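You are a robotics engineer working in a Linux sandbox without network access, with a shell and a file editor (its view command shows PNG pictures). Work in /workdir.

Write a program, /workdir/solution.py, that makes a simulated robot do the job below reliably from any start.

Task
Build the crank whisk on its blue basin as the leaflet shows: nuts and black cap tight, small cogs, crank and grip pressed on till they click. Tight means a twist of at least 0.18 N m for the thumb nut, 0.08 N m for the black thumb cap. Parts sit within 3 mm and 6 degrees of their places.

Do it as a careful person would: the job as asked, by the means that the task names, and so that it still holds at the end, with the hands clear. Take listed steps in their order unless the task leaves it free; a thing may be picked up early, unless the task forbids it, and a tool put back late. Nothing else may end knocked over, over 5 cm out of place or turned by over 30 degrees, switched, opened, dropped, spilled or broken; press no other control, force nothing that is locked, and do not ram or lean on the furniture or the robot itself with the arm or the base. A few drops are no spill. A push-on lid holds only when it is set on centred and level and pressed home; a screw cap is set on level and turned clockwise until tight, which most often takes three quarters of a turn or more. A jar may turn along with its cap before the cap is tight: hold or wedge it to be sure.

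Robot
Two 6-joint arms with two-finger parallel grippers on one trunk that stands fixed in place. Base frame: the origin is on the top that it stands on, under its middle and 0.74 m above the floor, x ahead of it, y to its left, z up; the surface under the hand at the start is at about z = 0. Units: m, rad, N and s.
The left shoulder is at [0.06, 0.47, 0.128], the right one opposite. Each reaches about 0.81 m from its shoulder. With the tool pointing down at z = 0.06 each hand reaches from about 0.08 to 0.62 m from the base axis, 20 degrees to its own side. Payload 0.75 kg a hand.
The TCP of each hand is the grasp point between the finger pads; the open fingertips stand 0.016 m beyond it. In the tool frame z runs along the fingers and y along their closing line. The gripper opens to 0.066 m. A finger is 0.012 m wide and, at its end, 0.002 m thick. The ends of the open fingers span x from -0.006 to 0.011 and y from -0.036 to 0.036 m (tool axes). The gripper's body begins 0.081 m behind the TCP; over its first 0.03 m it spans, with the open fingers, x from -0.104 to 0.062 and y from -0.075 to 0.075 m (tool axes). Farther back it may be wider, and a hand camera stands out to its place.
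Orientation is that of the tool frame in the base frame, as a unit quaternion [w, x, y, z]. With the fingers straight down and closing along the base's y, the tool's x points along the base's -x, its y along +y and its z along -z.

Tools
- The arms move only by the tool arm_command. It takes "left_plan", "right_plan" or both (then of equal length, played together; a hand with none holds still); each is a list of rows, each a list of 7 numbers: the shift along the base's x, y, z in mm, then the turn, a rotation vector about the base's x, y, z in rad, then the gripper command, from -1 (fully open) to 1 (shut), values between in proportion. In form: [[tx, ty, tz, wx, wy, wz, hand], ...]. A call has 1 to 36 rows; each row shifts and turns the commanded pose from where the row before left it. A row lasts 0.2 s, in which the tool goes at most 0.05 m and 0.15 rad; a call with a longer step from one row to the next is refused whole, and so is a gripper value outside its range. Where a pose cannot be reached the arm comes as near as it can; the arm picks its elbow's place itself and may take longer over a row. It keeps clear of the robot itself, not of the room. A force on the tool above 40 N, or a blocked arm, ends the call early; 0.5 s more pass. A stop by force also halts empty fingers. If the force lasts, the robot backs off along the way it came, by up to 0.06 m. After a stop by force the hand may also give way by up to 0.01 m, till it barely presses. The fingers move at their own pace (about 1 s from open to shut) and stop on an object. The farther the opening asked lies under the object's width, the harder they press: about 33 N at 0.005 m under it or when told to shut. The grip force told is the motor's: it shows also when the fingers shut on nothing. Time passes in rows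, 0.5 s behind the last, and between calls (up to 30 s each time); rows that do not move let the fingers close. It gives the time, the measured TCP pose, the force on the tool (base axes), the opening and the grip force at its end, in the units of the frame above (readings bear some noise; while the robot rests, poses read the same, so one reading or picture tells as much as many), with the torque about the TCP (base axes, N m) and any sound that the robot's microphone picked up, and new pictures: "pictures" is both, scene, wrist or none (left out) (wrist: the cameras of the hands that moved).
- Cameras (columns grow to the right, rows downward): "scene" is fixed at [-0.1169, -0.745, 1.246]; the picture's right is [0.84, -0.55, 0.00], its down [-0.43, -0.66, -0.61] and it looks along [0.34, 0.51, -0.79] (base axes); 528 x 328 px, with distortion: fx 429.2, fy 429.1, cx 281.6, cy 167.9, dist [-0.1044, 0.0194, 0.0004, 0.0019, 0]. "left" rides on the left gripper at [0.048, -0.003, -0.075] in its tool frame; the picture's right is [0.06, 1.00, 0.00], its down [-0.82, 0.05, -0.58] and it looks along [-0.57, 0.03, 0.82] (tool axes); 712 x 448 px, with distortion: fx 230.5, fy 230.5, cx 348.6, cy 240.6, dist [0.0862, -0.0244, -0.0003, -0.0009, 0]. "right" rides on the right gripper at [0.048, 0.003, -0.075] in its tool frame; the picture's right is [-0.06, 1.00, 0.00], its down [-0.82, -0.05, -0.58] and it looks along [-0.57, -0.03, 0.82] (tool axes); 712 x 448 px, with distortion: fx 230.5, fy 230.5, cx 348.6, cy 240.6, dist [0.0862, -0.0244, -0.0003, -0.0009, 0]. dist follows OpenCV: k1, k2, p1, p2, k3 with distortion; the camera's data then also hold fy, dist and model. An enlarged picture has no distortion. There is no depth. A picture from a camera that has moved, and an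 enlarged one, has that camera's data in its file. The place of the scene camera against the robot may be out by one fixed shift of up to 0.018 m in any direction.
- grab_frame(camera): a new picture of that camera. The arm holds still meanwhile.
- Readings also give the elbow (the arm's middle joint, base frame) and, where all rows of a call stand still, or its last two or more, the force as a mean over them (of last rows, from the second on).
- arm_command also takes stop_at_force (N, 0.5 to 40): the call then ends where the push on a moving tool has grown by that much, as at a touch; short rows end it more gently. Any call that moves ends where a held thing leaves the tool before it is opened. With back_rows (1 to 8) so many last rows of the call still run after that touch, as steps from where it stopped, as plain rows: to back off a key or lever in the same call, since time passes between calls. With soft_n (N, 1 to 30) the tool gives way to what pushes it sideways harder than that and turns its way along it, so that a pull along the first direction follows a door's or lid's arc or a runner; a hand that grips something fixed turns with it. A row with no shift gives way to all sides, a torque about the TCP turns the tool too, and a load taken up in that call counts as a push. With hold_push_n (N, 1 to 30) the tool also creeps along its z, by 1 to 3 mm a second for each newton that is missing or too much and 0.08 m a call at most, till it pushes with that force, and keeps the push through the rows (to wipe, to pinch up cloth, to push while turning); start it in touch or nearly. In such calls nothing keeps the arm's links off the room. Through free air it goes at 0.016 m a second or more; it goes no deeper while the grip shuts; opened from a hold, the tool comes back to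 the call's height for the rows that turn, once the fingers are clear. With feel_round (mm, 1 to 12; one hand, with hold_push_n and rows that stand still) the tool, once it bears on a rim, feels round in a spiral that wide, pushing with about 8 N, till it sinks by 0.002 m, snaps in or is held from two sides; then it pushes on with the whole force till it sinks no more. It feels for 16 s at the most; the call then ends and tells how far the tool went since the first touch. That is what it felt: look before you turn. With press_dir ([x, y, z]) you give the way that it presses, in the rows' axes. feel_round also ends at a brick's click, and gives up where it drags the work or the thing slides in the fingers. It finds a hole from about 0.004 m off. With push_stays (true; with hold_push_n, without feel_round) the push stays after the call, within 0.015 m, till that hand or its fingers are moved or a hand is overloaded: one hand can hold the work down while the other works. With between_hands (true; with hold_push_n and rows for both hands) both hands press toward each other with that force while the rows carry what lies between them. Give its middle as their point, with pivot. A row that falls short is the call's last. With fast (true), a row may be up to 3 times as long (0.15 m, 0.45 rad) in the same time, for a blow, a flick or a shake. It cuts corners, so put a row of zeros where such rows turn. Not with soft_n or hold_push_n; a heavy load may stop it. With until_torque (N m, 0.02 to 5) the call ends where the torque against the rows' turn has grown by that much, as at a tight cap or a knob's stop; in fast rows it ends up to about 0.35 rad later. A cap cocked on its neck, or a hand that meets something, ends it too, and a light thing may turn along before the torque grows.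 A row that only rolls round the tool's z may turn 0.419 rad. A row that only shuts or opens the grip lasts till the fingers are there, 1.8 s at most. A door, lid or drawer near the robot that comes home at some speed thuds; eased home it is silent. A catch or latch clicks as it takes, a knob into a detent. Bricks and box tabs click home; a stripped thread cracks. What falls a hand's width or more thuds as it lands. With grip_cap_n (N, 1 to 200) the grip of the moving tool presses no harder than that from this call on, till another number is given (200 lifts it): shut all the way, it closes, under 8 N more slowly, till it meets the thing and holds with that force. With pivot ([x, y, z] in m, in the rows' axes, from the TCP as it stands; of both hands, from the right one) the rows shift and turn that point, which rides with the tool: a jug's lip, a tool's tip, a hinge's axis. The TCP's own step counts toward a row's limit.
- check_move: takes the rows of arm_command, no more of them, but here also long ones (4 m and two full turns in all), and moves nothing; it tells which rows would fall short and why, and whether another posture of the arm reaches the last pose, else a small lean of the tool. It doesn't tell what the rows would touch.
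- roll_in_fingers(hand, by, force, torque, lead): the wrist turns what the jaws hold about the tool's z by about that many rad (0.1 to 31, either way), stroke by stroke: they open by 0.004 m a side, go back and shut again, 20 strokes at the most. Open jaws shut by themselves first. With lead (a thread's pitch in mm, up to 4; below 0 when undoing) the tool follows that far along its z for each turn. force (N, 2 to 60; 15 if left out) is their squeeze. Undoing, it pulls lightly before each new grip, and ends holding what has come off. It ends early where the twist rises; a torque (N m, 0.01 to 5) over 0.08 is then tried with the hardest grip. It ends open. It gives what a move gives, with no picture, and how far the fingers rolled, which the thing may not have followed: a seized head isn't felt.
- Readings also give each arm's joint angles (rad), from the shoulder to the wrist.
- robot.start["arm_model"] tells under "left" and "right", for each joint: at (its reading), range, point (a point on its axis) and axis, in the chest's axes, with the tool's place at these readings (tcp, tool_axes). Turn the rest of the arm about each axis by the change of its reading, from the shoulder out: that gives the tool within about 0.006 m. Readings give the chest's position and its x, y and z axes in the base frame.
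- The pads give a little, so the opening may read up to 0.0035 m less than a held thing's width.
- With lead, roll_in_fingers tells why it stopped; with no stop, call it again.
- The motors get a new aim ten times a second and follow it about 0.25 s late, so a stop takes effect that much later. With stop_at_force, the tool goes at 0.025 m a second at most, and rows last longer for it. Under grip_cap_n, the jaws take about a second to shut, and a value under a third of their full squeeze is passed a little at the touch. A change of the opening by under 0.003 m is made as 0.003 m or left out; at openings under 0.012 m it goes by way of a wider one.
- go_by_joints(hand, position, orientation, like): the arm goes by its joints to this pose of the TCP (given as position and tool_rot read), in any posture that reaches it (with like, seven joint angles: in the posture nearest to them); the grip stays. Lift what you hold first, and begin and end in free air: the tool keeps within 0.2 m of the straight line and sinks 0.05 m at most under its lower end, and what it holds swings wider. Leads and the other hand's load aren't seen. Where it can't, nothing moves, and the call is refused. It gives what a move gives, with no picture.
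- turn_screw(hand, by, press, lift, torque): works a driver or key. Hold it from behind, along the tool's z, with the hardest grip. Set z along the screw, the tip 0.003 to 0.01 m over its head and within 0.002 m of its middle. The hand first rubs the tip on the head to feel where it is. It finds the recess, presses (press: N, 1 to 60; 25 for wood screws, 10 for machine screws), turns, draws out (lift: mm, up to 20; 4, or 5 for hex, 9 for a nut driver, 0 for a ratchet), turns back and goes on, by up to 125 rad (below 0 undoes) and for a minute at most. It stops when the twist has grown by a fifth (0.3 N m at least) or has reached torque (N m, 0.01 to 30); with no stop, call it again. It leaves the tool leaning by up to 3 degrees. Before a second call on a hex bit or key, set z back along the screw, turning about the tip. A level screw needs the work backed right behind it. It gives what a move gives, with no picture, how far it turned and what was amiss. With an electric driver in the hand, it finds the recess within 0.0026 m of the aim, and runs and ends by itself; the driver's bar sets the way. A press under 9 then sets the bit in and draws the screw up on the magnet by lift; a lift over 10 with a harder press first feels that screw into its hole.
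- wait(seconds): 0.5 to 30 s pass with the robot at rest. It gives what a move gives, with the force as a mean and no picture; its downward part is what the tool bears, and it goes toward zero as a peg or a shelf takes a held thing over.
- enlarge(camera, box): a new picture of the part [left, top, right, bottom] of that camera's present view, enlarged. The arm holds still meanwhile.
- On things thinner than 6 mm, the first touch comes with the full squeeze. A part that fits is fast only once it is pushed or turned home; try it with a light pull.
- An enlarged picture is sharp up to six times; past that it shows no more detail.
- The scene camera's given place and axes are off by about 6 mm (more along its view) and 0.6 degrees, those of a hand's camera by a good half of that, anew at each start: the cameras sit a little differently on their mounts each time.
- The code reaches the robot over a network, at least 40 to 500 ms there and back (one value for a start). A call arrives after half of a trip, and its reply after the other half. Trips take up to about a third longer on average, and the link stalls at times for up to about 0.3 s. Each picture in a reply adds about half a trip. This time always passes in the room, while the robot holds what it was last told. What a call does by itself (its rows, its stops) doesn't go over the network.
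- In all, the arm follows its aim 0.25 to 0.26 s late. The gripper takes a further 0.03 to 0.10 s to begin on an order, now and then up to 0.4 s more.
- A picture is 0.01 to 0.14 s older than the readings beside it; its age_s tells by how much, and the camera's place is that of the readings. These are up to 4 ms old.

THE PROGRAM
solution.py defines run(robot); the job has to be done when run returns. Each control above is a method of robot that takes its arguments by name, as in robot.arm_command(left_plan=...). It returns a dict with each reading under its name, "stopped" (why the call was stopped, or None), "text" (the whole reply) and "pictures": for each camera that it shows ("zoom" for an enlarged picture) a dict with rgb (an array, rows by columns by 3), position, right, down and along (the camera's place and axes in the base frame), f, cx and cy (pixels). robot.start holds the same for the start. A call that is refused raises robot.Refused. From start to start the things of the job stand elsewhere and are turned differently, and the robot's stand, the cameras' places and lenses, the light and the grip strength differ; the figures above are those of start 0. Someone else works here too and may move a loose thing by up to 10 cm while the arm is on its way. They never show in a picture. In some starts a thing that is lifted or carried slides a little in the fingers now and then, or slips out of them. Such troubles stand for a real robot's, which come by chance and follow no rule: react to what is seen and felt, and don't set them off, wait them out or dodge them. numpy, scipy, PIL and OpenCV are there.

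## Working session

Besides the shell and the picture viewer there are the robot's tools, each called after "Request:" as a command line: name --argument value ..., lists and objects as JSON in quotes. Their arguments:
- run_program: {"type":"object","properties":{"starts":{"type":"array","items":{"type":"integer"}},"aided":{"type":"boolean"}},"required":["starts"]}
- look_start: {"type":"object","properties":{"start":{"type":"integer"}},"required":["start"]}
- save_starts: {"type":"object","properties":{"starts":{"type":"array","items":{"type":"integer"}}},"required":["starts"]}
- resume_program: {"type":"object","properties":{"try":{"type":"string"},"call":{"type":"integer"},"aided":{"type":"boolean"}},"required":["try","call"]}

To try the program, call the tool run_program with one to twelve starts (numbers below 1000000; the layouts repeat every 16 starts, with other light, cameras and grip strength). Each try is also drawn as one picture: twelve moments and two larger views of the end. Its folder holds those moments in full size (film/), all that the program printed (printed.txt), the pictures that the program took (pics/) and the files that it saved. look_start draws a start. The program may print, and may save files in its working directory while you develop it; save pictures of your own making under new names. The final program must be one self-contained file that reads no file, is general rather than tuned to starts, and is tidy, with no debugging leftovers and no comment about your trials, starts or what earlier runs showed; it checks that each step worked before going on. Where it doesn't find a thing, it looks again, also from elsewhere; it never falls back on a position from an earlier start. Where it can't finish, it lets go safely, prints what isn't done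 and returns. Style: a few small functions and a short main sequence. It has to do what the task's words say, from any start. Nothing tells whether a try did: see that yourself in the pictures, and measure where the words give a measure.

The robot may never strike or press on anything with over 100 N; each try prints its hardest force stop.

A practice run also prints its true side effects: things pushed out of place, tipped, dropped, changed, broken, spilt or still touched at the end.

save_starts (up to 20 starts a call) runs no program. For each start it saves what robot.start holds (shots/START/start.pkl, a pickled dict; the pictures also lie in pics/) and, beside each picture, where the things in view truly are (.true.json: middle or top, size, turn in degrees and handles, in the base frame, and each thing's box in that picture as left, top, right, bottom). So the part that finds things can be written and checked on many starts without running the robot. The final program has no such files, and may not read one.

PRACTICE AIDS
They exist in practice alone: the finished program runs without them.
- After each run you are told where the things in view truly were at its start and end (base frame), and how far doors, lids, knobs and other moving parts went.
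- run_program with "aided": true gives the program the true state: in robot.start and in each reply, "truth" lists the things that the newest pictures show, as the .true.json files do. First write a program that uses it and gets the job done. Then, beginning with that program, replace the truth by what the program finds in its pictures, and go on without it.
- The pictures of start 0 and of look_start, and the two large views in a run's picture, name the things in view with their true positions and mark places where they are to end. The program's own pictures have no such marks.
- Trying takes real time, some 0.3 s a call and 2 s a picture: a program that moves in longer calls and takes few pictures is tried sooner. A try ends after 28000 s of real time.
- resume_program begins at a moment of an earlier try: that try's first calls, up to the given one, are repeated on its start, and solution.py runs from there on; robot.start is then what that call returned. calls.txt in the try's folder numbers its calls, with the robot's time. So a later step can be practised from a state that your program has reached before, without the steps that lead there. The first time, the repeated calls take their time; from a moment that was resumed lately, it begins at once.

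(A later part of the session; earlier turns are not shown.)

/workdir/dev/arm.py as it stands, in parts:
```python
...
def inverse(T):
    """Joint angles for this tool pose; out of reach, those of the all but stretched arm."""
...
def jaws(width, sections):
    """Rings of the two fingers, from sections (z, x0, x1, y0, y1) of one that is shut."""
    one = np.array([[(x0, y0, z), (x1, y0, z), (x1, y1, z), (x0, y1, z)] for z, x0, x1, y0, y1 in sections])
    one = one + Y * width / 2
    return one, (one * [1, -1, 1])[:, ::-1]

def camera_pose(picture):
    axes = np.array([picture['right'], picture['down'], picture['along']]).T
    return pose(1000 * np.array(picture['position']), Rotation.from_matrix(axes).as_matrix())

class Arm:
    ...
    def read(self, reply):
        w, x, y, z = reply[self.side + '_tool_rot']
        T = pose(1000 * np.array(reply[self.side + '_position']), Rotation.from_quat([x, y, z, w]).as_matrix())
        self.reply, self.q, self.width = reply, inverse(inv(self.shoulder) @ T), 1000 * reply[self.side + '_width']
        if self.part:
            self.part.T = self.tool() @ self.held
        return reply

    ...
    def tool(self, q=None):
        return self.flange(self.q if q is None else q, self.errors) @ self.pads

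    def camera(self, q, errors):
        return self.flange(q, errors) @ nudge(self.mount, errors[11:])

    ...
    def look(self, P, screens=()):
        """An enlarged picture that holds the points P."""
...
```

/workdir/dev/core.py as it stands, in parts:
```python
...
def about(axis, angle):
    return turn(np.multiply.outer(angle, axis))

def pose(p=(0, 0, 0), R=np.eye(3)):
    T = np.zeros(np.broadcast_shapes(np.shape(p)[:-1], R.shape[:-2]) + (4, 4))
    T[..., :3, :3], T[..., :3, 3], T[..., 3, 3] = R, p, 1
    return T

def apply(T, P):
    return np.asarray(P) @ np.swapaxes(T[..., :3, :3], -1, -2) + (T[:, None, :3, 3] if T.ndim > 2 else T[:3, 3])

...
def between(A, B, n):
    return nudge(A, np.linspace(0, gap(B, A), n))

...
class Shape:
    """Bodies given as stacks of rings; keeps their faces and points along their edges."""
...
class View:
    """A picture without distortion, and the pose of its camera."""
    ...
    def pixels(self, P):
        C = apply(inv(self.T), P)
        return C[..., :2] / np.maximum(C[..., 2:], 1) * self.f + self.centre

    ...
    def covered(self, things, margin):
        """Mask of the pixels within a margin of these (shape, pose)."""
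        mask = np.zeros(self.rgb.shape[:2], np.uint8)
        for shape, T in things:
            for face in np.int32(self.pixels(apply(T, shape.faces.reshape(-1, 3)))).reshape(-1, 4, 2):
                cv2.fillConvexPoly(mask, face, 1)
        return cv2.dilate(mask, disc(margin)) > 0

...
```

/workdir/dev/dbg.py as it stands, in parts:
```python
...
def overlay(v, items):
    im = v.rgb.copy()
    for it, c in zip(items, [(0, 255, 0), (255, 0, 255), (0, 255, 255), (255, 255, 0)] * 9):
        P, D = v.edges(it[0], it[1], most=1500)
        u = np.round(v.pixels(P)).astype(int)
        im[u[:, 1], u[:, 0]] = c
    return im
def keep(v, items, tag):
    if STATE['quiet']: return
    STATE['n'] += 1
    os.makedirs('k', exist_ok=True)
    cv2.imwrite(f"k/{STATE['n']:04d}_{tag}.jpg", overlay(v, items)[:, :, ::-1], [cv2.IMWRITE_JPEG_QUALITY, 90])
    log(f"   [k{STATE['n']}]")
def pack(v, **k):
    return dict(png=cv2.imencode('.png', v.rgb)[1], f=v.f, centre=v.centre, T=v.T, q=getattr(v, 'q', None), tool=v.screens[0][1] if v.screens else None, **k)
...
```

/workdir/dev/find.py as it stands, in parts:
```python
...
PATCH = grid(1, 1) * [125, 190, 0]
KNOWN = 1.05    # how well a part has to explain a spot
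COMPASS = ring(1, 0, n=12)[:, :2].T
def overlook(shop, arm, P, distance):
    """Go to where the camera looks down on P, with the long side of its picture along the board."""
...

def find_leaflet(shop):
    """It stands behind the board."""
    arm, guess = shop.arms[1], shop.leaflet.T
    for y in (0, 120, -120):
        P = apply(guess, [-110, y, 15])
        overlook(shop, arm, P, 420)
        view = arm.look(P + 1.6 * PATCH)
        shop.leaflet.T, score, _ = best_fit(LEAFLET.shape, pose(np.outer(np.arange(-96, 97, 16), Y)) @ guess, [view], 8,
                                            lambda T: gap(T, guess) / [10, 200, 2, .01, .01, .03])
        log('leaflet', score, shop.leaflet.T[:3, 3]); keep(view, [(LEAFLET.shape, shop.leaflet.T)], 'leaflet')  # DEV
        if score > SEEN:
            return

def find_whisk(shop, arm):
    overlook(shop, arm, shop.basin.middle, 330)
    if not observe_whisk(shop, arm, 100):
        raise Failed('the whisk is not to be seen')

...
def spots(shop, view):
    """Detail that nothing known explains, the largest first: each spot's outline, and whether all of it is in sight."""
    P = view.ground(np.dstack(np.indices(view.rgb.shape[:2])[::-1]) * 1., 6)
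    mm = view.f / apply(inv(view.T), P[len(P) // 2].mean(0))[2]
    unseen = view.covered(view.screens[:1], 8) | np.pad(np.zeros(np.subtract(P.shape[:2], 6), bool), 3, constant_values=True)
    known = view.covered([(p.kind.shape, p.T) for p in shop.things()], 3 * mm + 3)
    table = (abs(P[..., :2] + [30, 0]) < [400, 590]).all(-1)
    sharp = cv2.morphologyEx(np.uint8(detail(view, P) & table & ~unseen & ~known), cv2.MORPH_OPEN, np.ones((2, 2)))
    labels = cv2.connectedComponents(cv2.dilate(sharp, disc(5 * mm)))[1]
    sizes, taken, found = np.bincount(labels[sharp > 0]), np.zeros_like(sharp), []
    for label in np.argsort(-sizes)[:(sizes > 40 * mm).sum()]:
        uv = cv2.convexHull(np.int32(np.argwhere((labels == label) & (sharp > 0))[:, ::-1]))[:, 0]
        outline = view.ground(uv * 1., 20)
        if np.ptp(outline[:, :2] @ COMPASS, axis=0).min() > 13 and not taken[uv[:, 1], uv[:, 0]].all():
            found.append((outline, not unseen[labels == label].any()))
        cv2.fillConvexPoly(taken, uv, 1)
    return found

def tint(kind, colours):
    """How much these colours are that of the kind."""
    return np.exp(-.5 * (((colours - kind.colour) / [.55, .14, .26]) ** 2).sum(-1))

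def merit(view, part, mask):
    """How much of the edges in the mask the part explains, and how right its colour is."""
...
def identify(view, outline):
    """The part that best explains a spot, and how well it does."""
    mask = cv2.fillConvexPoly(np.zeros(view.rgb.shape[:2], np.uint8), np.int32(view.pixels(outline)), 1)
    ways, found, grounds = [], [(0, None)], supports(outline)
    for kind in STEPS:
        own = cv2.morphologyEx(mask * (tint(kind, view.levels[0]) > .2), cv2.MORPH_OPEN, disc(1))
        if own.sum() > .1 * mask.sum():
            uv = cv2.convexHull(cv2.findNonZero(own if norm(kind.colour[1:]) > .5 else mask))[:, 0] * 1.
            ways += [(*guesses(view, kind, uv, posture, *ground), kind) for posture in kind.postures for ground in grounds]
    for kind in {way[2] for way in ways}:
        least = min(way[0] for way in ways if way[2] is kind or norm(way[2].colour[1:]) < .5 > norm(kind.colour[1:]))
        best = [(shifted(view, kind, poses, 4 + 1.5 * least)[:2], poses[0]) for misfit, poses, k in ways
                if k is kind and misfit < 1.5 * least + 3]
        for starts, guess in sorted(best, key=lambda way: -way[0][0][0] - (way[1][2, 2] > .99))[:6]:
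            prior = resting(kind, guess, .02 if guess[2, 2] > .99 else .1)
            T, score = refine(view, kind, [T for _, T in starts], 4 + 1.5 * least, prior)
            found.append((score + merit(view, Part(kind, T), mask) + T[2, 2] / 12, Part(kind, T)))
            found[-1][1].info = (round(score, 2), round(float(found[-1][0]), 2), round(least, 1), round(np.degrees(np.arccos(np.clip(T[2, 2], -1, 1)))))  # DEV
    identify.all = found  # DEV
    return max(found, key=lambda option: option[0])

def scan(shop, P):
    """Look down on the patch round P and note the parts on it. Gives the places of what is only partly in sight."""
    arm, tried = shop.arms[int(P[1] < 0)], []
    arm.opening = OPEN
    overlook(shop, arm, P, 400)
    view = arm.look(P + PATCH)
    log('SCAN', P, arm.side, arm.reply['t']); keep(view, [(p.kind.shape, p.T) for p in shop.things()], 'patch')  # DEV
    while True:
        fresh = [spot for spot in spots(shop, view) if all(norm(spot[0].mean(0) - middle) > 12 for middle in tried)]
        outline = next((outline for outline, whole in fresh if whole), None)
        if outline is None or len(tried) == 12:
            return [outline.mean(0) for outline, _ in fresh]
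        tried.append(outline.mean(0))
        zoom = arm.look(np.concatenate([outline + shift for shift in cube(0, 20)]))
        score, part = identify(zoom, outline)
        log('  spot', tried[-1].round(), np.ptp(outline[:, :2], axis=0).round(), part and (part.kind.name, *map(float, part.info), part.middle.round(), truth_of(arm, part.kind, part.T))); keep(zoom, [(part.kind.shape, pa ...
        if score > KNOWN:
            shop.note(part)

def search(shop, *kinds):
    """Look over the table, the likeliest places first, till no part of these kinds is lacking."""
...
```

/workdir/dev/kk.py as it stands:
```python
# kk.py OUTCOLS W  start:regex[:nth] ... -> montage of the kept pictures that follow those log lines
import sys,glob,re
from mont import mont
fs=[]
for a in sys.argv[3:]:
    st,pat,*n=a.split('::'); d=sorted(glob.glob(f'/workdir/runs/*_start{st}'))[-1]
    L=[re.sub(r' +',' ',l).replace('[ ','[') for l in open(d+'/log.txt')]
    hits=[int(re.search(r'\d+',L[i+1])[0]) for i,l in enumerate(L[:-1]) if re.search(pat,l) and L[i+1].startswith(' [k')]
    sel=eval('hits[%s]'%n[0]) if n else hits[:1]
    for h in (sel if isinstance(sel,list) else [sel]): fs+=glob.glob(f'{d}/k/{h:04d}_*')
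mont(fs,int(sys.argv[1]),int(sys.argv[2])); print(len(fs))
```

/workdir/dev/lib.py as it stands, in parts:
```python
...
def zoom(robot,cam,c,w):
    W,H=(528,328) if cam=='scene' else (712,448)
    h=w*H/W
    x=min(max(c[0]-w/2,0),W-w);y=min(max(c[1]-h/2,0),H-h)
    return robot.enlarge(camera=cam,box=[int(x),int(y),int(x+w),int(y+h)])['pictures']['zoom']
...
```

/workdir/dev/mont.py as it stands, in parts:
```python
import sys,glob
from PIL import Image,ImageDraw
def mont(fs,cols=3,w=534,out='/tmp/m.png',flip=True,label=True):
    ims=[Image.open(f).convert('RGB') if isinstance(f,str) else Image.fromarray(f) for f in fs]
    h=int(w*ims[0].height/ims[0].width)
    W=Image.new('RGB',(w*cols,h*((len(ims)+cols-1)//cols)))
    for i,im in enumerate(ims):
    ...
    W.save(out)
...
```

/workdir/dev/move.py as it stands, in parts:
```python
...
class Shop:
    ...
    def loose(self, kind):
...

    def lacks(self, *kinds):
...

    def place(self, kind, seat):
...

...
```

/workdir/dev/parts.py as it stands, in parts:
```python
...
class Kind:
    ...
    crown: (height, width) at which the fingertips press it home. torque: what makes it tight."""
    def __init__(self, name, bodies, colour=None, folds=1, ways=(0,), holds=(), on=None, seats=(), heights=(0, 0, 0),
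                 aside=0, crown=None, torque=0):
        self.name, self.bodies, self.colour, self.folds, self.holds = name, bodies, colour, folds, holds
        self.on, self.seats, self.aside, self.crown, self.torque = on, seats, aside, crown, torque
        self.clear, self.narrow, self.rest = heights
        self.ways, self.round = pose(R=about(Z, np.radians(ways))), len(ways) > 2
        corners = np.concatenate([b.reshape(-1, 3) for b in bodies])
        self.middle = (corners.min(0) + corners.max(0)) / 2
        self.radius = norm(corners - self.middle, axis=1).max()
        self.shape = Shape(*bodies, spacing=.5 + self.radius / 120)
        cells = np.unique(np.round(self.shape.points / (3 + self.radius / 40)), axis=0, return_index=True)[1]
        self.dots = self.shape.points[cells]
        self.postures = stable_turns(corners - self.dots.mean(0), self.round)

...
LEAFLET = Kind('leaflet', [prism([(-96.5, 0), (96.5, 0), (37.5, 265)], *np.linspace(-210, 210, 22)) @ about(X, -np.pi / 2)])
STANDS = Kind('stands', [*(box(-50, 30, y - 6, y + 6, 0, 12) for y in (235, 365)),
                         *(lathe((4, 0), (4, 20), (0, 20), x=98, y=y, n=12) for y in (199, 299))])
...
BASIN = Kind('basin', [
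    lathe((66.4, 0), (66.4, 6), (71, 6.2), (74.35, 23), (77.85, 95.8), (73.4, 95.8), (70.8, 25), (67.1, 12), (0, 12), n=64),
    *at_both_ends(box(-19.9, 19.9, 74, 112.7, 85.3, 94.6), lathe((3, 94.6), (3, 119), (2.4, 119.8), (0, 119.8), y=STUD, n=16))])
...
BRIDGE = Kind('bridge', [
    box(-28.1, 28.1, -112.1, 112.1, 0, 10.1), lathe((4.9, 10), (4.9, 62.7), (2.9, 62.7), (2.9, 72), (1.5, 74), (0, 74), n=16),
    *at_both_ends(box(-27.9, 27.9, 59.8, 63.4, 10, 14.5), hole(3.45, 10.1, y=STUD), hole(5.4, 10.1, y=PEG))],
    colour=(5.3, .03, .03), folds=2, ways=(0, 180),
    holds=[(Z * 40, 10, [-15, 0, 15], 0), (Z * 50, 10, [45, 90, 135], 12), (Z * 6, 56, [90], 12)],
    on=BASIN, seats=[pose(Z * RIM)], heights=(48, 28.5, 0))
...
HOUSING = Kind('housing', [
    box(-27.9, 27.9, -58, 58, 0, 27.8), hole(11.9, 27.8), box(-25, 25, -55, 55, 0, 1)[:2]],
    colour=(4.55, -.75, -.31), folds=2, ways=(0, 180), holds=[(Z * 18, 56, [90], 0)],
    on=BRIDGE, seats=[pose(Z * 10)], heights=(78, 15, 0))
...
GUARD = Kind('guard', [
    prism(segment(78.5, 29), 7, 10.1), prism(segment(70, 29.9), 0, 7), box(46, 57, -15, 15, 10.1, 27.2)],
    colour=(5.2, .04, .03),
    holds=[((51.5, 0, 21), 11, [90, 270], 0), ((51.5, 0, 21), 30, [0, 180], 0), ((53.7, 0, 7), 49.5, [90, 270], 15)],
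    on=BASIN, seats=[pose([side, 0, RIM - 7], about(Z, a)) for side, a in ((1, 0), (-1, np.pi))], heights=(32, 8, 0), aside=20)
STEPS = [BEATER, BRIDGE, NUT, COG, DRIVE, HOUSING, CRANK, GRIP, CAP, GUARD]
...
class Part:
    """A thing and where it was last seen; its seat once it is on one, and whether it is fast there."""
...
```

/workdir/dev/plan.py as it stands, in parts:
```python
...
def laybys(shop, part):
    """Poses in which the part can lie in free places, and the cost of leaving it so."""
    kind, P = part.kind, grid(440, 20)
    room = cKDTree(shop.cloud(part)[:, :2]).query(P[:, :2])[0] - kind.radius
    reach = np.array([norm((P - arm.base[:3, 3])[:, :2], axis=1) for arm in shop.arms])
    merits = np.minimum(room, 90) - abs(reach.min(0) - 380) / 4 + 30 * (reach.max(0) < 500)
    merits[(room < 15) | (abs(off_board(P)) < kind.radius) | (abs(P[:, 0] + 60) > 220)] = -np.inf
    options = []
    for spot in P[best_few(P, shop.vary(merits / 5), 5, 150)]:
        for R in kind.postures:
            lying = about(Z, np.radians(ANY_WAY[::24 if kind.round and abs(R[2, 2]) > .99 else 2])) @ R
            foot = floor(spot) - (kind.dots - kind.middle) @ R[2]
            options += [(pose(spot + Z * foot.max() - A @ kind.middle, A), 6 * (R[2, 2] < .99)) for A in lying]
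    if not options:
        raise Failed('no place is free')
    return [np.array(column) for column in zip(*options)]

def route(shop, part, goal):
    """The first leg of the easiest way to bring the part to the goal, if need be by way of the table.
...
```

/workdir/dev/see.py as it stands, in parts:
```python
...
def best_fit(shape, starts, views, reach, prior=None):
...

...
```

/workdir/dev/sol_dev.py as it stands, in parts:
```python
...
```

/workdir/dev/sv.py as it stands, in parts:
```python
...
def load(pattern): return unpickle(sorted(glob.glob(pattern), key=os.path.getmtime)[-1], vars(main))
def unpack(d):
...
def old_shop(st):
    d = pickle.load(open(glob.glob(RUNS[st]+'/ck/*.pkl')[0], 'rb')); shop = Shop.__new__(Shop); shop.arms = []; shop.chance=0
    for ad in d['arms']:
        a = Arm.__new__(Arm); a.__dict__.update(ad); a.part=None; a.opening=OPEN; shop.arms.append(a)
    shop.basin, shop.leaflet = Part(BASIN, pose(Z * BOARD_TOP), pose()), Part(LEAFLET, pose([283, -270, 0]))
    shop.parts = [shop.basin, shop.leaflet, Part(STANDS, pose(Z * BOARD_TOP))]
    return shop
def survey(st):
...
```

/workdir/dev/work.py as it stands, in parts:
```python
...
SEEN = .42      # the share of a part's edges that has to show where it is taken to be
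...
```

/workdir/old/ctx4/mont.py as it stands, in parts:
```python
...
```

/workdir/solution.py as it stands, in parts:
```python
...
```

View /tmp/m.png

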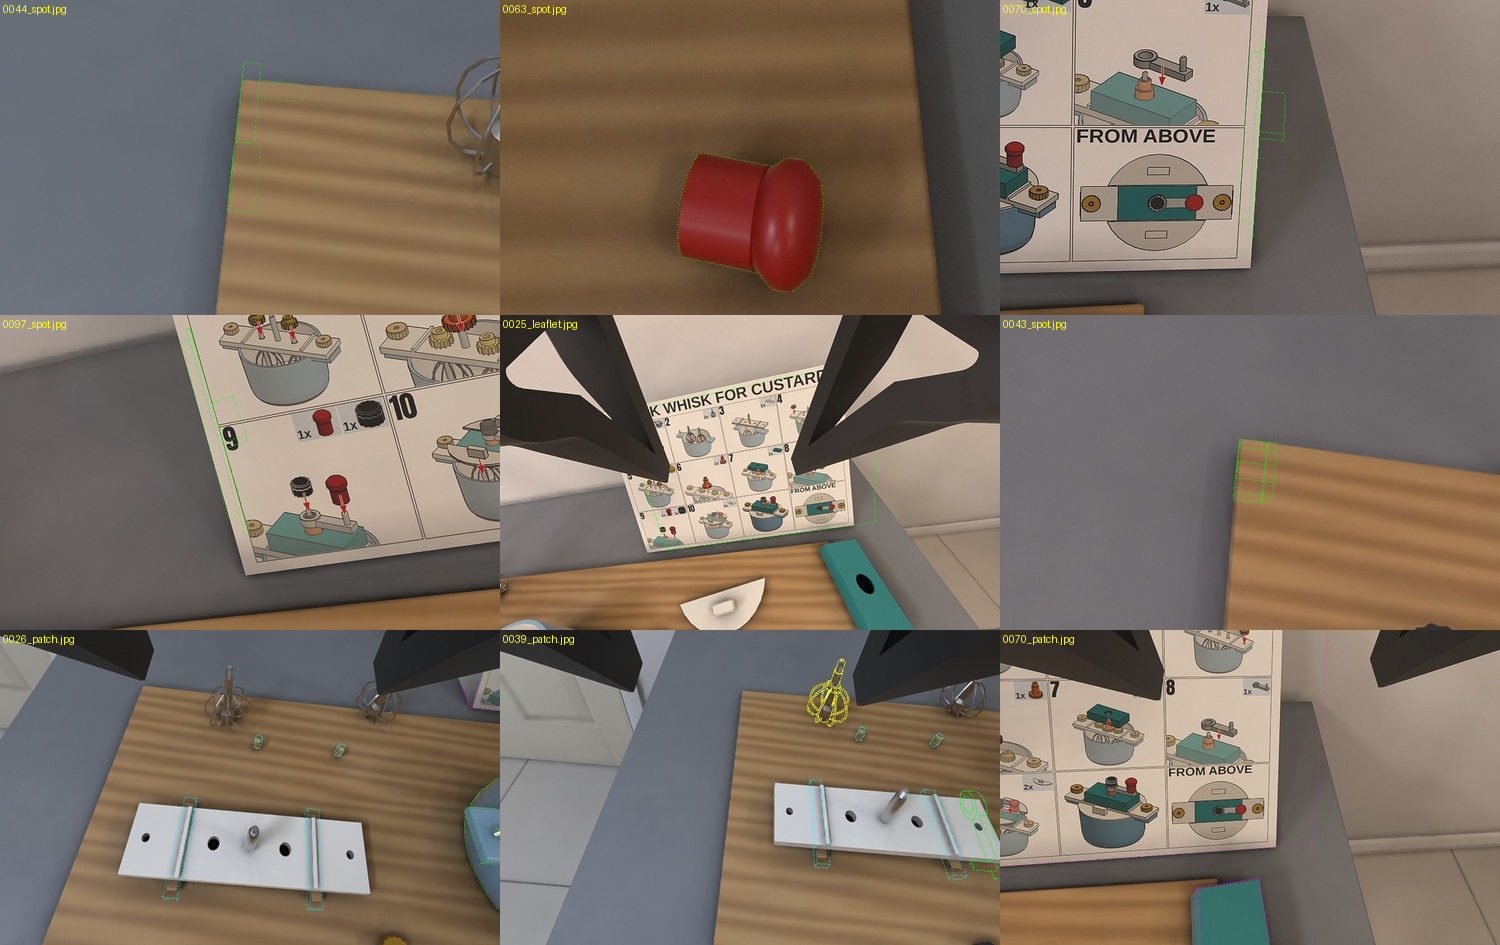

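```bash
cd /workdir; ls runs/031_start36/pics | sed -n '20,32p' | tr '\n' ' '; cat runs/031_start36/pics/$(ls runs/031_start36/pics | grep zoom.json | head -1) | tr -d ' \n' | cut -c1-400; echo; grep -c enlarge runs/031_start36/calls.txt; ls runs/031_start36/k | wc -l;  ls runs/031_start36/pics | grep -c 'zoom.png'
```

```text
029_zoom.png 033_zoom.json 033_zoom.png 036_zoom.json 036_zoom.png 040_zoom.json 040_zoom.png 043_zoom.json 043_zoom.png 047_zoom.json 047_zoom.png 052_zoom.json 052_zoom.png {"position":[0.2274,-0.1757,0.3346],"right":[-0.848,0.5293,0.0289],"down":[0.2453,0.3436,0.9065],"along":[0.4698,0.7758,-0.4212],"f":231.2,"cx":338.4,"cy":246.2,"age_s":0.048}

106
106
106
```

```bash
cd /workdir; cat >> dev/sv.py <<'EOF'
import json, re
def rundir(st): return sorted(glob.glob(f'/workdir/runs/*_start{st}'))[-1]
def replay(d, k, arm, width=66):
    f = sorted(glob.glob(d + '/pics/*zoom.json'), key=lambda f: int(os.path.basename(f).split('_')[0]))[k - 1]; j = json.load(open(f))
    q = inverse(inv(arm.shoulder) @ camera_pose(j) @ inv(arm.mount))
    v = View(cv2.imread(f[:-4] + 'png')[:, :, ::-1].copy(), j['f'], (j['cx'], j['cy']), arm.camera(q, arm.errors), [(Shape(*jaws(width, FINGER_HULL), spacing=20), arm.tool(q))]); v.q = q
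    return v
def events(d, pat):
    L = [re.sub(r' +', ' ', l).replace('[ ', '[') for l in open(d + '/log.txt')]
    return [(l, int(re.search(r'\d+', L[i + 1])[0])) for i, l in enumerate(L[:-1]) if re.search(pat, l) and L[i + 1].startswith(' [k')]
EOF
cat > /tmp/t7.py <<'EOF'
from sv import *
ims=[]
for st in (33,36,32,39):
    d=rundir(st); shop=load(d+'/ck/*.pkl'); v=replay(d,events(d,'^leaflet')[0][1],shop.arms[1]); guess=pose([283,-270,0])
    r=[fit(LEAFLET.shape,pose(Y*y)@guess,[v],8,lambda T: gap(T, guess) / [10, 200, 2, .01, .01, .03]) for y in range(-96,97,16)]
    print(st,[(round(T[1,3]),round(s,2)) for T,s,_ in r])
    ims.append(overlay(v,[(LEAFLET.shape,pose([283,{33:-316,36:-308,32:-227,39:-245}[st],0]))]))
mont(ims,2,700)
EOF
dev/py /tmp/t7.py | sed 's/np.float64//g'
```

```text
33 [(-368, (0.7)), (-354, (0.55)), (-323, (0.71)), (-317, (0.81)), (-309, (0.71)), (-283, (0.53)), (-265, (0.65)), (-254, (0.67)), (-234, (0.53)), (-216, (0.48)), (-206, (0.53)), (-183, (0.52)), (-177, (0.42))]
36 [(-369, (0.69)), (-348, (0.7)), (-345, (0.53)), (-313, (0.7)), (-302, (0.71)), (-280, (0.52)), (-276, (0.53)), (-257, (0.5)), (-246, (0.48)), (-225, (0.46)), (-198, (0.5)), (-198, (0.49)), (-170, (0.48))]
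32 [(-364, (0.55)), (-337, (0.62)), (-337, (0.63)), (-310, (0.6)), (-300, (0.62)), (-280, (0.63)), (-267, (0.63)), (-238, (0.68)), (-229, (0.79)), (-228, (0.8)), (-222, (0.67)), (-189, (0.59)), (-166, (0.55))]
39 [(-353, (0.63)), (-352, (0.65)), (-333, (0.59)), (-316, (0.63)), (-299, (0.64)), (-281, (0.64)), (-253, (0.71)), (-244, (0.8)), (-236, (0.64)), (-232, (0.68)), (-203, (0.62)), (-187, (0.55)), (-178, (0.54))]
```

```bash
cd /workdir; cat > /tmp/t7.py <<'EOF'
from sv import *
import time
for st in range(32,40):
    d=rundir(st); shop=load(d+'/ck/*.pkl'); v=replay(d,events(d,'^leaflet')[0][1],shop.arms[1]); guess=pose([283,-270,0]); t=time.time()
    pr=lambda T: gap(T, guess) / [10, 200, 2, .01, .01, .03]
    r=[fit(LEAFLET.shape,pose(Y*y)@guess,[v],10,pr) for y in range(-96,97,4)]
    r=sorted([(round(float(s),2),round(T[1,3])) for T,s,_ in r])[::-1]
    print(st,r[:2],[x for x in r if abs(x[1]-r[0][1])>12][:2],round(time.time()-t,1))
EOF
dev/py /tmp/t7.py
cat > /tmp/t8.py <<'EOF'
from sv import *
rows=[]
for st in map(int,sys.argv[1:]):
    d=rundir(st); shop=load(d+'/ck/*.pkl'); shop.parts=shop.parts[:3]; seen=[]
    for l,k in events(d,'^SCAN|^ spot'):
        if l.startswith('SCAN'):
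            arm=shop.arms['right' in l]; S=spots(shop,replay(d,k,arm)); continue
        c=np.array(re.search(r'\[([^\]]*)\]',l)[1].split(),float)
        if 'None' in l or not S: continue
        o=min(S,key=lambda s:norm(s[0].mean(0)-c))[0]
        if norm(o.mean(0)-c)>10 or sum(norm(c-s)<25 for s in seen)>=2: continue
        seen.append(c); v=replay(d,k,arm)
        err=norm(np.array(re.search(r'err \[([^\]]*)\]',l)[1].split(),float)) if 'err' in l else 99
        rows.append((st,k,err<12,pack(v,width=66),o))
pickle.dump(rows,open(f'/tmp/z{sys.argv[1]}.pkl','wb')); print(len(rows),sum(r[2] for r in rows))
EOF
dev/py /tmp/t8.py 32 33 34 35 & dev/py /tmp/t8.py 36 37 38 39; wait
```

```text
32 [(0.81, -228), (0.8, -228)] [(0.64, -267), (0.64, -277)] 0.4
33 [(0.81, -317), (0.81, -317)] [(0.7, -368), (0.7, -368)] 0.4
34 [(0.85, -310), (0.84, -310)] [(0.69, -361), (0.68, -276)] 0.4
35 [(0.82, -271), (0.81, -271)] [(0.67, -310), (0.67, -323)] 0.4
36 [(0.77, -316), (0.72, -360)] [(0.72, -360), (0.72, -360)] 0.4
37 [(0.85, -270), (0.85, -270)] [(0.69, -236), (0.69, -236)] 0.4
38 [(0.81, -270), (0.81, -270)] [(0.66, -322), (0.65, -310)] 0.4
39 [(0.82, -244), (0.81, -244)] [(0.66, -352), (0.66, -352)] 0.4
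96 52
102 54
```

```bash
cd /workdir; cat > /tmp/t7.py <<'EOF'
from sv import *
ims=[]
for st in (36,):
    d=rundir(st); shop=load(d+'/ck/*.pkl'); v=replay(d,events(d,'^leaflet')[0][1],shop.arms[1]); guess=pose([283,-270,0])
    pr=lambda T: gap(T, guess) / [10, 200, 2, .01, .01, .03]
    T=best_fit(LEAFLET.shape,[pose(Y*y)@guess for y in range(-96,97,4)],[v],10,pr)[0]; print(gap(T,guess))
    T2,s,_=fit(LEAFLET.shape,pose([283,-308,0],about(Z,.017)),[v],3,pr); print(gap(T2,guess),s)
    ims+=[overlay(v,[(LEAFLET.shape,T)]),overlay(v,[(LEAFLET.shape,pose([283,-308,0],about(Z,.017)))])]
mont(ims,2,712)
EOF
dev/py /tmp/t7.py
cat > /tmp/t9.py <<'EOF'
from sv import *
out=[]
for st,k,true,pv,o in pickle.load(open(sys.argv[1],'rb')):
    v=unpack(pv); s,p=identify(v,o)
    if not p: continue
    faces=np.float32(v.pixels(apply(p.T,p.kind.shape.faces.mean(1)))); col=cv2.remap(v.levels[0],faces[None],None,cv2.INTER_NEAREST)
    t=tint(p.kind,col).mean(); out.append((st,k,true,p.kind.name,p.info[0],float(s),float(t),np.median(col[0],0)-p.kind.colour,p.T))
pickle.dump(out,open(sys.argv[1]+'.out','wb'))
EOF
dev/py /tmp/t9.py /tmp/z32.pkl & dev/py /tmp/t9.py /tmp/z36.pkl; wait; dev/py - <<'EOF'
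import pickle,numpy as np
np.set_printoptions(precision=2,suppress=True)
R=pickle.load(open('/tmp/z32.pkl.out','rb'))+pickle.load(open('/tmp/z36.pkl.out','rb'))
for n in sorted({r[3] for r in R}):
    A=np.array([(r[4],r[5],r[6],r[5]-r[4]-r[6]/3-r[8][2,2]/12) for r in R if r[3]==n and r[2]])
    if len(A): print(n,len(A),'min edge,total,tint,expl',A.min(0),'med',np.median(A,0),'col',np.abs([r[7] for r in R if r[3]==n and r[2]]).max(0))
for r in sorted([r for r in R if not r[2]],key=lambda r:-r[5])[:14]: print(r[0],r[1],r[3],np.array([r[4],r[5],r[6],r[5]-r[4]-r[6]/3-r[8][2,2]/12]),r[8][:3,3].round())
EOF
```

```text
[  3.17 -46.46   0.     0.     0.     0.01]
[  6.96 -41.52  -1.26   0.    -0.     0.04] 0.6466050922816868
beater 16 min edge,total,tint,expl [0.64 1.59 0.52 0.57] med [0.69 1.74 0.63 0.76] col [0.27 0.12 0.14]
crank 8 min edge,total,tint,expl [0.59 1.38 0.6  0.48] med [0.64 1.53 0.68 0.57] col [0.23 0.05 0.07]
drive cog 8 min edge,total,tint,expl [0.73 1.62 0.57 0.55] med [0.79 1.7  0.69 0.62] col [0.19 0.06 0.22]
grip 8 min edge,total,tint,expl [0.64 1.09 0.46 0.21] med [0.78 1.25 0.57 0.28] col [0.26 0.07 0.07]
guard 17 min edge,total,tint,expl [0.52 1.35 0.85 0.34] med [0.61 1.77 0.93 0.78] col [0.14 0.04 0.08]
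housing 7 min edge,total,tint,expl [0.36 0.63 0.16 0.04] med [0.89 1.42 0.24 0.36] col [1.41 0.96 0.61]
small cog 15 min edge,total,tint,expl [0.7  1.72 0.47 0.66] med [0.76 1.85 0.7  0.82] col [0.4  0.14 0.15]
thumb cap 10 min edge,total,tint,expl [0.65 1.44 0.55 0.39] med [0.69 1.68 0.78 0.67] col [0.19 0.12 0.11]
thumb nut 17 min edge,total,tint,expl [0.76 1.32 0.29 0.38] med [0.86 1.79 0.69 0.69] col [0.29 0.12 0.42]
33 70 guard [0.54 1.62 0.82 0.8 ] [ 273. -534.  -22.]
32 44 crank [0.53 1.55 0.39 0.9 ] [144. 460.  14.]
37 44 crank [0.56 1.5  0.43 0.79] [ 90. 459.  76.]
36 46 crank [0.52 1.49 0.33 0.86] [ 98. 460.  26.]
39 43 thumb cap [0.3  1.25 0.1  0.91] [136. 462.  26.]
36 97 guard [0.57 1.23 0.84 0.37] [273. -77. -24.]
38 44 crank [0.58 1.22 0.38 0.52] [ 92. 458.  76.]
36 106 crank [0.25 1.22 0.73 0.64] [363. -66.  -0.]
34 40 crank [0.5  1.18 0.59 0.48] [-25. 413.  30.]
33 46 crank [0.36 1.17 0.88 0.5 ] [-51. 296.  31.]
37 40 crank [0.48 1.13 0.54 0.47] [-25. 413.  30.]
36 99 crank [0.24 1.12 0.66 0.58] [366. -89.  -0.]
39 41 crank [0.34 1.1  0.48 0.59] [-25. 413.  31.]
36 31 crank [0.55 1.09 0.37 0.4 ] [ 22. 315.  25.]
```

View /tmp/m.png

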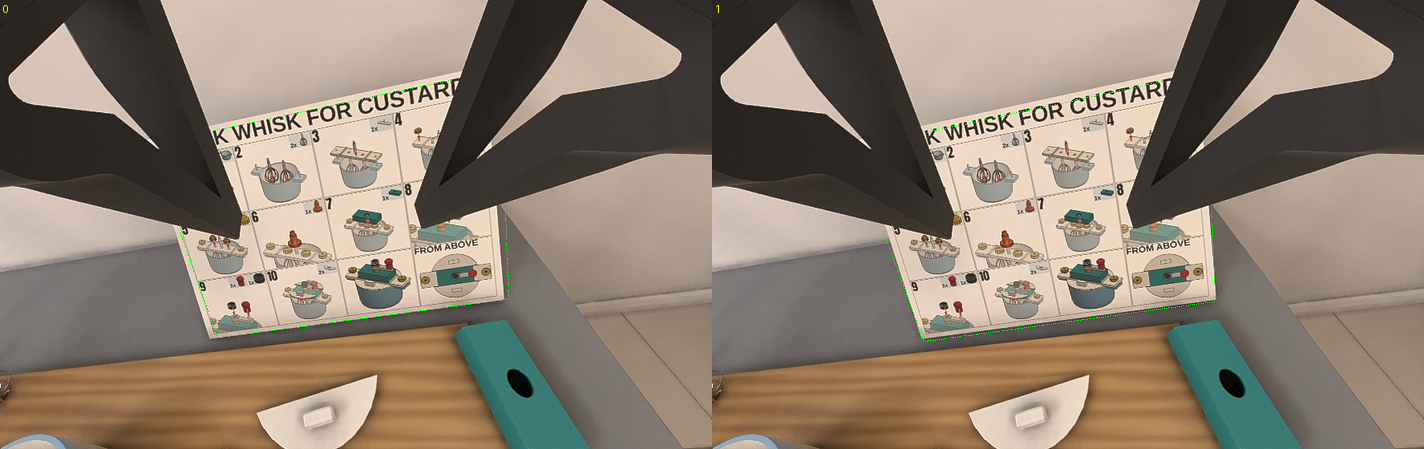

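```bash
cd /workdir/dev; python - <<'EOF'
s=open('find.py').read()
a=s.index("def find_leaflet"); b=s.index("def find_whisk")
s=s[:a]+'''def spot_leaflet(view, guess):
    """The fit of the leaflet where its lower part, shifted along the board, is brightest."""
    T = pose(np.outer(np.arange(-120, 120), Y)) @ guess
    paper = between(pose([-94, 0, 5]), pose([-64, 0, 60]), 8)[:, None, :3, 3] + np.outer(np.arange(-210, 210, 2), Y)
    light = cv2.remap(view.levels[0], np.float32(view.pixels(apply(T, paper.reshape(-1, 3)))), None, cv2.INTER_LINEAR)
    T = T[np.maximum(light[..., 0], np.percentile(light[..., 0], 5)).mean(1).argmax()]
    return fit(LEAFLET.shape, T, [view], 5, lambda A: gap(A, T) / [3, 3, 1, .005, .005, .02])

def find_leaflet(shop):
    """It stands behind the board."""
    arm, guess = shop.arms[1], shop.leaflet.T
    for y in (0, 120, -120):
        P = apply(guess, [-110, y, 15])
        overlook(shop, arm, P, 420)
        view = arm.look(P + 1.6 * PATCH)
        shop.leaflet.T, score, _ = spot_leaflet(view, guess)
        log('leaflet', score, shop.leaflet.T[:3, 3]); keep(view, [(LEAFLET.shape, shop.leaflet.T)], 'leaflet')  # DEV
        if score > SEEN:
            return

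'''+s[b:]
s=s.replace("""    known = view.covered([(p.kind.shape, p.T) for p in shop.things()], 3 * mm + 3)
""","""    known = view.covered([(p.kind.shape, p.T) for p in shop.things() if p.kind is not STANDS or not shop.lacks(BRIDGE)], 3 * mm + 3)
    known |= view.covered([(LEAFLET.shape, shop.leaflet.T)], 10 * mm)
""")
s=s.replace("axis=0).min() > 13","axis=0).min() > 17")
s=s.replace("KNOWN = 1.05 ","KNOWN = 1.22 ").replace("if score > KNOWN:","if score > KNOWN - .03 * shop.chance:")
s=s.replace("own if norm(kind.colour[1:]) > .5 else mask","own if kind.vivid else mask")
s=s.replace("if way[2] is kind or norm(way[2].colour[1:]) < .5 > norm(kind.colour[1:]))","if way[2] is kind or not (way[2].vivid or kind.vivid))")
s=s.replace("found.append((score + merit(view, Part(kind, T), mask) + T[2, 2] / 12, Part(kind, T)))","found.append(((score + merit(view, Part(kind, T), mask) + T[2, 2] / 12 + .25 * kind.vivid) * (score > SEEN), Part(kind, T)))")
open('find.py','w').write(s)
s=open('parts.py').read()
s=s.replace("colour=None, folds","colour=(0, 0, 0), folds")
s=s.replace("len(ways) > 2\n","len(ways) > 2\n        self.vivid = norm(colour[1:]) > .5\n")
open('parts.py','w').write(s)
EOF
cd ..; cat > /tmp/t7.py <<'EOF'
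from sv import *
for st in range(32,40):
    d=rundir(st); shop=load(d+'/ck/*.pkl'); v=replay(d,events(d,'^leaflet')[0][1],shop.arms[1]); guess=pose([283,-270,0])
    T,s,_=spot_leaflet(v,guess); print(st,T[:3,3],round(s,2))
EOF
dev/py /tmp/t7.py; cat > /tmp/t10.py <<'EOF'
from sv import *
import time
# planner on the layouts as found
def world(st):
    shop=old_shop(st); kinds={k.name:k for k in [BASIN,LEAFLET,STANDS]+STEPS}
    F=pickle.load(open(f'/tmp/found{st}.pkl','rb')); shop.leaflet.T=F[1][1]
    shop.parts+=[Part(kinds[n],T) for n,T in F[3:]]
    _,_,things=survey(st)
    for kind,c,t in things:
        if not any(p.kind is kind and norm(p.middle-c)<20 for p in shop.parts):
            if t['tilt']>3: print('  missing tilted',kind.name,c.round(),t['tilt'])
            R=about(Z,np.radians(t['yaw']+90*(kind in (BRIDGE,HOUSING,GUARD)))); shop.parts.append(Part(kind,pose(c-R@kind.middle,R)))
    return shop
if __name__=='__main__':
  for st in map(int,sys.argv[1:]):
    shop=world(st); line=[]; t0=time.time()
    for kind in STEPS:
        for seat in kind.seats:
            goal=shop.place(kind,seat); legs=[]
            for leg in range(5):
                (cost,arm,G,width,place,direct),part=min(((route(shop,p,goal),p) for p in shop.loose(kind)),key=lambda r:r[0][0])
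                lean=lambda T:round(np.degrees(np.arccos(np.clip(-T[2,2],-1,1))))
                legs.append(f"{arm.side[0]}{cost:.0f}({lean(part.T@G)}>{lean(place@G)}"+(")" if direct else f" t{180-lean(place)}@{place[0,3]:.0f},{place[1,3]:.0f})"))
                part.T=place
                if direct or cost>1e3: break
            part.T,part.seat=goal,seat
            if len(legs)>1 or cost>12: line.append(kind.name.split()[-1]+' '+' '.join(legs))
    print(st%16,f'{time.time()-t0:.0f}s',' | '.join(line),flush=True)
EOF
dev/py /tmp/t10.py 16 17 18 19 20 21 22 23 > /tmp/o1.txt 2>&1 & dev/py /tmp/t10.py 24 25 26 43 28 29 30 31 2>&1 | tail -20 | cut -c1-420; wait; tail -20 /tmp/o1.txt | cut -c1-420
```

```text
32 [ 290.29 -227.82   -0.34] 0.78
33 [ 284.61 -316.57    0.34] 0.84
34 [ 291.89 -309.43    1.  ] 0.83
35 [ 283.22 -271.27    0.4 ] 0.8
36 [ 285.74 -307.96    0.4 ] 0.85
37 [ 283.26 -269.63   -0.48] 0.84
38 [ 282.29 -269.98   -0.26] 0.8
39 [ 288.4  -243.44   -0.08] 0.82
8 4s guard r18(7>8)
9 4s guard r14(7>8)
10 14s beater l37(16>9 t107@79,350) l10(47>60) | guard r38(36>38 t0@-287,247) l18(15>15)
11 5s cap l12(15>15) | guard r16(7>8)
12 9s nut r16(20>75)
13 3s 
14 6s beater l60(54>15 t107@79,350) l10(47>60) | nut l22(16>75) | crank r16(8>8)
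15 4s guard r14(9>8)
0 7s nut l12(45>38) | guard l18(15>15)
1 13s cap l15(16>15) | guard r36(31>30 t0@-206,200) l16(8>8)
2 12s crank r17(4>30) | grip r16(6>82) | guard r23(29>30 t0@-314,140) l3(0>0)
  missing tilted beater [-285.  279.   22.] 98
3 4s guard r18(7>8)
4 10s crank r13(16>15) | guard r38(37>38 t0@-233,153) l17(15>15)
5 10s guard r38(29>30 t0@-206,200) l18(15>15)
6 4s guard r17(8>8)
7 3s 
```

```bash
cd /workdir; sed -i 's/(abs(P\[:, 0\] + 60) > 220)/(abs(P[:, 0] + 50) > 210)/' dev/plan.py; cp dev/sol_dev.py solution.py
```

```text
(no output)
```

Request:
run_program --starts '[48,58,60]' --aided true

```text
start 48: the program ran to its end; ended at 1756 s after 1425 calls; force stops 0; side effects: none; picture: runs/032_start48/film.png
truly, at the start (base frame, m): eared whisking basin middle [0.345, 0.0, 0.072], turned -90.0 degrees; whisk bridge middle [0.335, 0.3, 0.061], turned -90.0 degrees; wire beater middle [0.504, 0.146, 0.068], turned 80.0 degrees; wire beater middle [0.473, 0.341, 0.068], turned 51.0 degrees; splash guard middle [0.457, -0.225, 0.027], turned -90.0 degrees; splash guard middle [0.198, -0.125, 0.027], turned -83.0 degrees; drive cog middle [0.384, -0.298, 0.038], turned -108.0 degrees; cog housing middle [0.459, -0.434, 0.026], turned 110.0 degrees; small cog middle [0.204, -0.021, 0.022], turned -89.0 degrees; thumb nut middle [0.267, 0.169, 0.02], turned -70.0 degrees; small cog middle [0.47, -0.334, 0.022], turned 143.0 degrees; thumb nut middle [0.215, 0.165, 0.02], turned -175.0 degrees; crank arm middle [0.223, -0.302, 0.027], turned 152.0 degrees; black thumb cap middle [0.236, 0.236, 0.021], turned -98.0 degrees; crank grip middle [0.309, -0.411, 0.025], turned 77.0 degrees; whisk board middle [0.345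, 0.0, 0.016], turned -90.0 degrees
truly, at the end (base frame, m): eared whisking basin middle [0.345, -0.001, 0.072], turned -91.0 degrees; whisk bridge middle [0.345, -0.001, 0.144], turned -90.0 degrees; wire beater middle [0.345, -0.035, 0.08], turned 59.0 degrees; wire beater middle [0.346, 0.033, 0.08], turned -4.0 degrees; splash guard middle [0.291, -0.002, 0.115], turned 89.0 degrees; splash guard middle [0.399, -0.003, 0.115], turned -91.0 degrees; drive cog middle [0.345, -0.001, 0.143], turned 141.0 degrees; cog housing middle [0.346, -0.001, 0.131], turned -90.0 degrees; small cog middle [0.346, 0.033, 0.128], turned -39.0 degrees; thumb nut middle [0.344, -0.098, 0.125], turned -82.0 degrees; small cog middle [0.345, -0.035, 0.128], turned 126.0 degrees; thumb nut middle [0.347, 0.096, 0.125], turned 161.0 degrees; crank arm middle [0.35, 0.025, 0.172], turned 79.0 degrees; black thumb cap middle [0.345, -0.001, 0.179], turned 74.0 degrees; crank grip middle [0.356, 0.054, 0.185], turned 94.0 degrees

start 58: the program ran to its end; ended at 1880 s after 1506 calls; force stops 1, the hardest at 40 N; side effects: none; picture: runs/032_start58/film.png
truly, at the start (base frame, m): eared whisking basin middle [0.345, 0.0, 0.072], turned -90.0 degrees; whisk bridge middle [0.335, 0.3, 0.061], turned -90.0 degrees; wire beater middle [0.488, 0.139, 0.068], turned -26.0 degrees; wire beater middle [0.601, 0.281, 0.022], turned 70.0 degrees; splash guard middle [0.457, -0.225, 0.027], turned -90.0 degrees; splash guard middle [0.367, -0.225, 0.027], turned -90.0 degrees; drive cog middle [0.197, -0.171, 0.038], turned -103.0 degrees; cog housing middle [0.253, -0.241, 0.026], turned -173.0 degrees; small cog middle [0.431, -0.349, 0.022], turned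 -38.0 degrees; thumb nut middle [0.202, 0.286, 0.02], turned 52.0 degrees; small cog middle [0.22, -0.356, 0.022], turned -128.0 degrees; thumb nut middle [0.189, 0.032, 0.02], turned 76.0 degrees; crank arm middle [0.407, -0.447, 0.027], turned 11.0 degrees; black thumb cap middle [0.234, 0.397, 0.021], turned -172.0 degrees; crank grip middle [0.315, -0.375, 0.024], turned -173.0 degrees; whisk board middle [0.345, 0.0, 0.016], turned -90.0 degrees
truly, at the end (base frame, m): eared whisking basin middle [0.346, -0.001, 0.072], turned -97.0 degrees; whisk bridge middle [0.347, -0.002, 0.144], turned -97.0 degrees; wire beater middle [0.342, -0.035, 0.08], turned -56.0 degrees; wire beater middle [0.35, 0.033, 0.08], turned 129.0 degrees; splash guard middle [0.401, -0.008, 0.115], turned -97.0 degrees; splash guard middle [0.305, 0.004, 0.101], turned 83.0 degrees; drive cog middle [0.347, -0.002, 0.143], turned 41.0 degrees; cog housing middle [0.349, -0.001, 0.131], turned 83.0 degrees; small cog middle [0.35, 0.033, 0.128], turned 147.0 degrees; thumb nut middle [0.335, -0.097, 0.125], turned -173.0 degrees; crank arm middle [0.338, 0.022, 0.172], turned 111.0 degrees; black thumb cap middle [0.347, -0.002, 0.179], turned 28.0 degrees; crank grip middle [0.328, 0.05, 0.185], turned 122.0 degrees

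start 60: the program ran to its end; ended at 1762 s after 1418 calls; force stops 0; side effects: none; picture: runs/032_start60/film.png
truly, at the start (base frame, m): eared whisking basin middle [0.345, -0.05, 0.072], turned -90.0 degrees; whisk bridge middle [0.335, 0.25, 0.061], turned -90.0 degrees; wire beater middle [0.44, 0.15, 0.068], turned -90.0 degrees; wire beater middle [0.26, 0.144, 0.068], turned -97.0 degrees; splash guard middle [0.457, -0.275, 0.027], turned -90.0 degrees; splash guard middle [0.367, -0.275, 0.027], turned -90.0 degrees; drive cog middle [0.301, -0.352, 0.038], turned -5.0 degrees; cog housing middle [0.311, -0.497, 0.026], turned 158.0 degrees; small cog middle [0.217, -0.093, 0.022], turned -50.0 degrees; thumb nut middle [0.154, -0.003, 0.013], turned -80.0 degrees; small cog middle [0.218, -0.292, 0.022], turned -55.0 degrees; thumb nut middle [0.452, 0.263, 0.02], turned -16.0 degrees; crank arm middle [0.322, -0.408, 0.027], turned -177.0 degrees; black thumb cap middle [0.256, 0.356, 0.021], turned 65.0 degrees; crank grip middle [0.169, -0.206, 0.019], turned 167.0 degrees; whisk leaflet middle [0.63, -0.336, 0.133], turned -89.0 degrees
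truly, at the end (base frame, m): eared whisking basin middle [0.347, -0.052, 0.072], turned -89.0 degrees; whisk bridge middle [0.348, -0.053, 0.144], turned 91.0 degrees; wire beater middle [0.347, -0.018, 0.08], turned -118.0 degrees; wire beater middle [0.348, -0.086, 0.08], turned -91.0 degrees; splash guard middle [0.403, -0.05, 0.115], turned -88.0 degrees; splash guard middle [0.294, -0.052, 0.115], turned 92.0 degrees; drive cog middle [0.348, -0.052, 0.143], turned -52.0 degrees; cog housing middle [0.347, -0.053, 0.131], turned 91.0 degrees; thumb nut middle [0.345, 0.045, 0.125], turned 56.0 degrees; thumb nut middle [0.35, -0.149, 0.125], turned 145.0 degrees; crank arm middle [0.347, -0.027, 0.172], turned 92.0 degrees; black thumb cap middle [0.348, -0.053, 0.179], turned -147.0 degrees; crank grip middle [0.346, 0.004, 0.185], turned -178.0 degrees; whisk leaflet middle [0.63, -0.336, 0.133], turned -89.0 degrees
```

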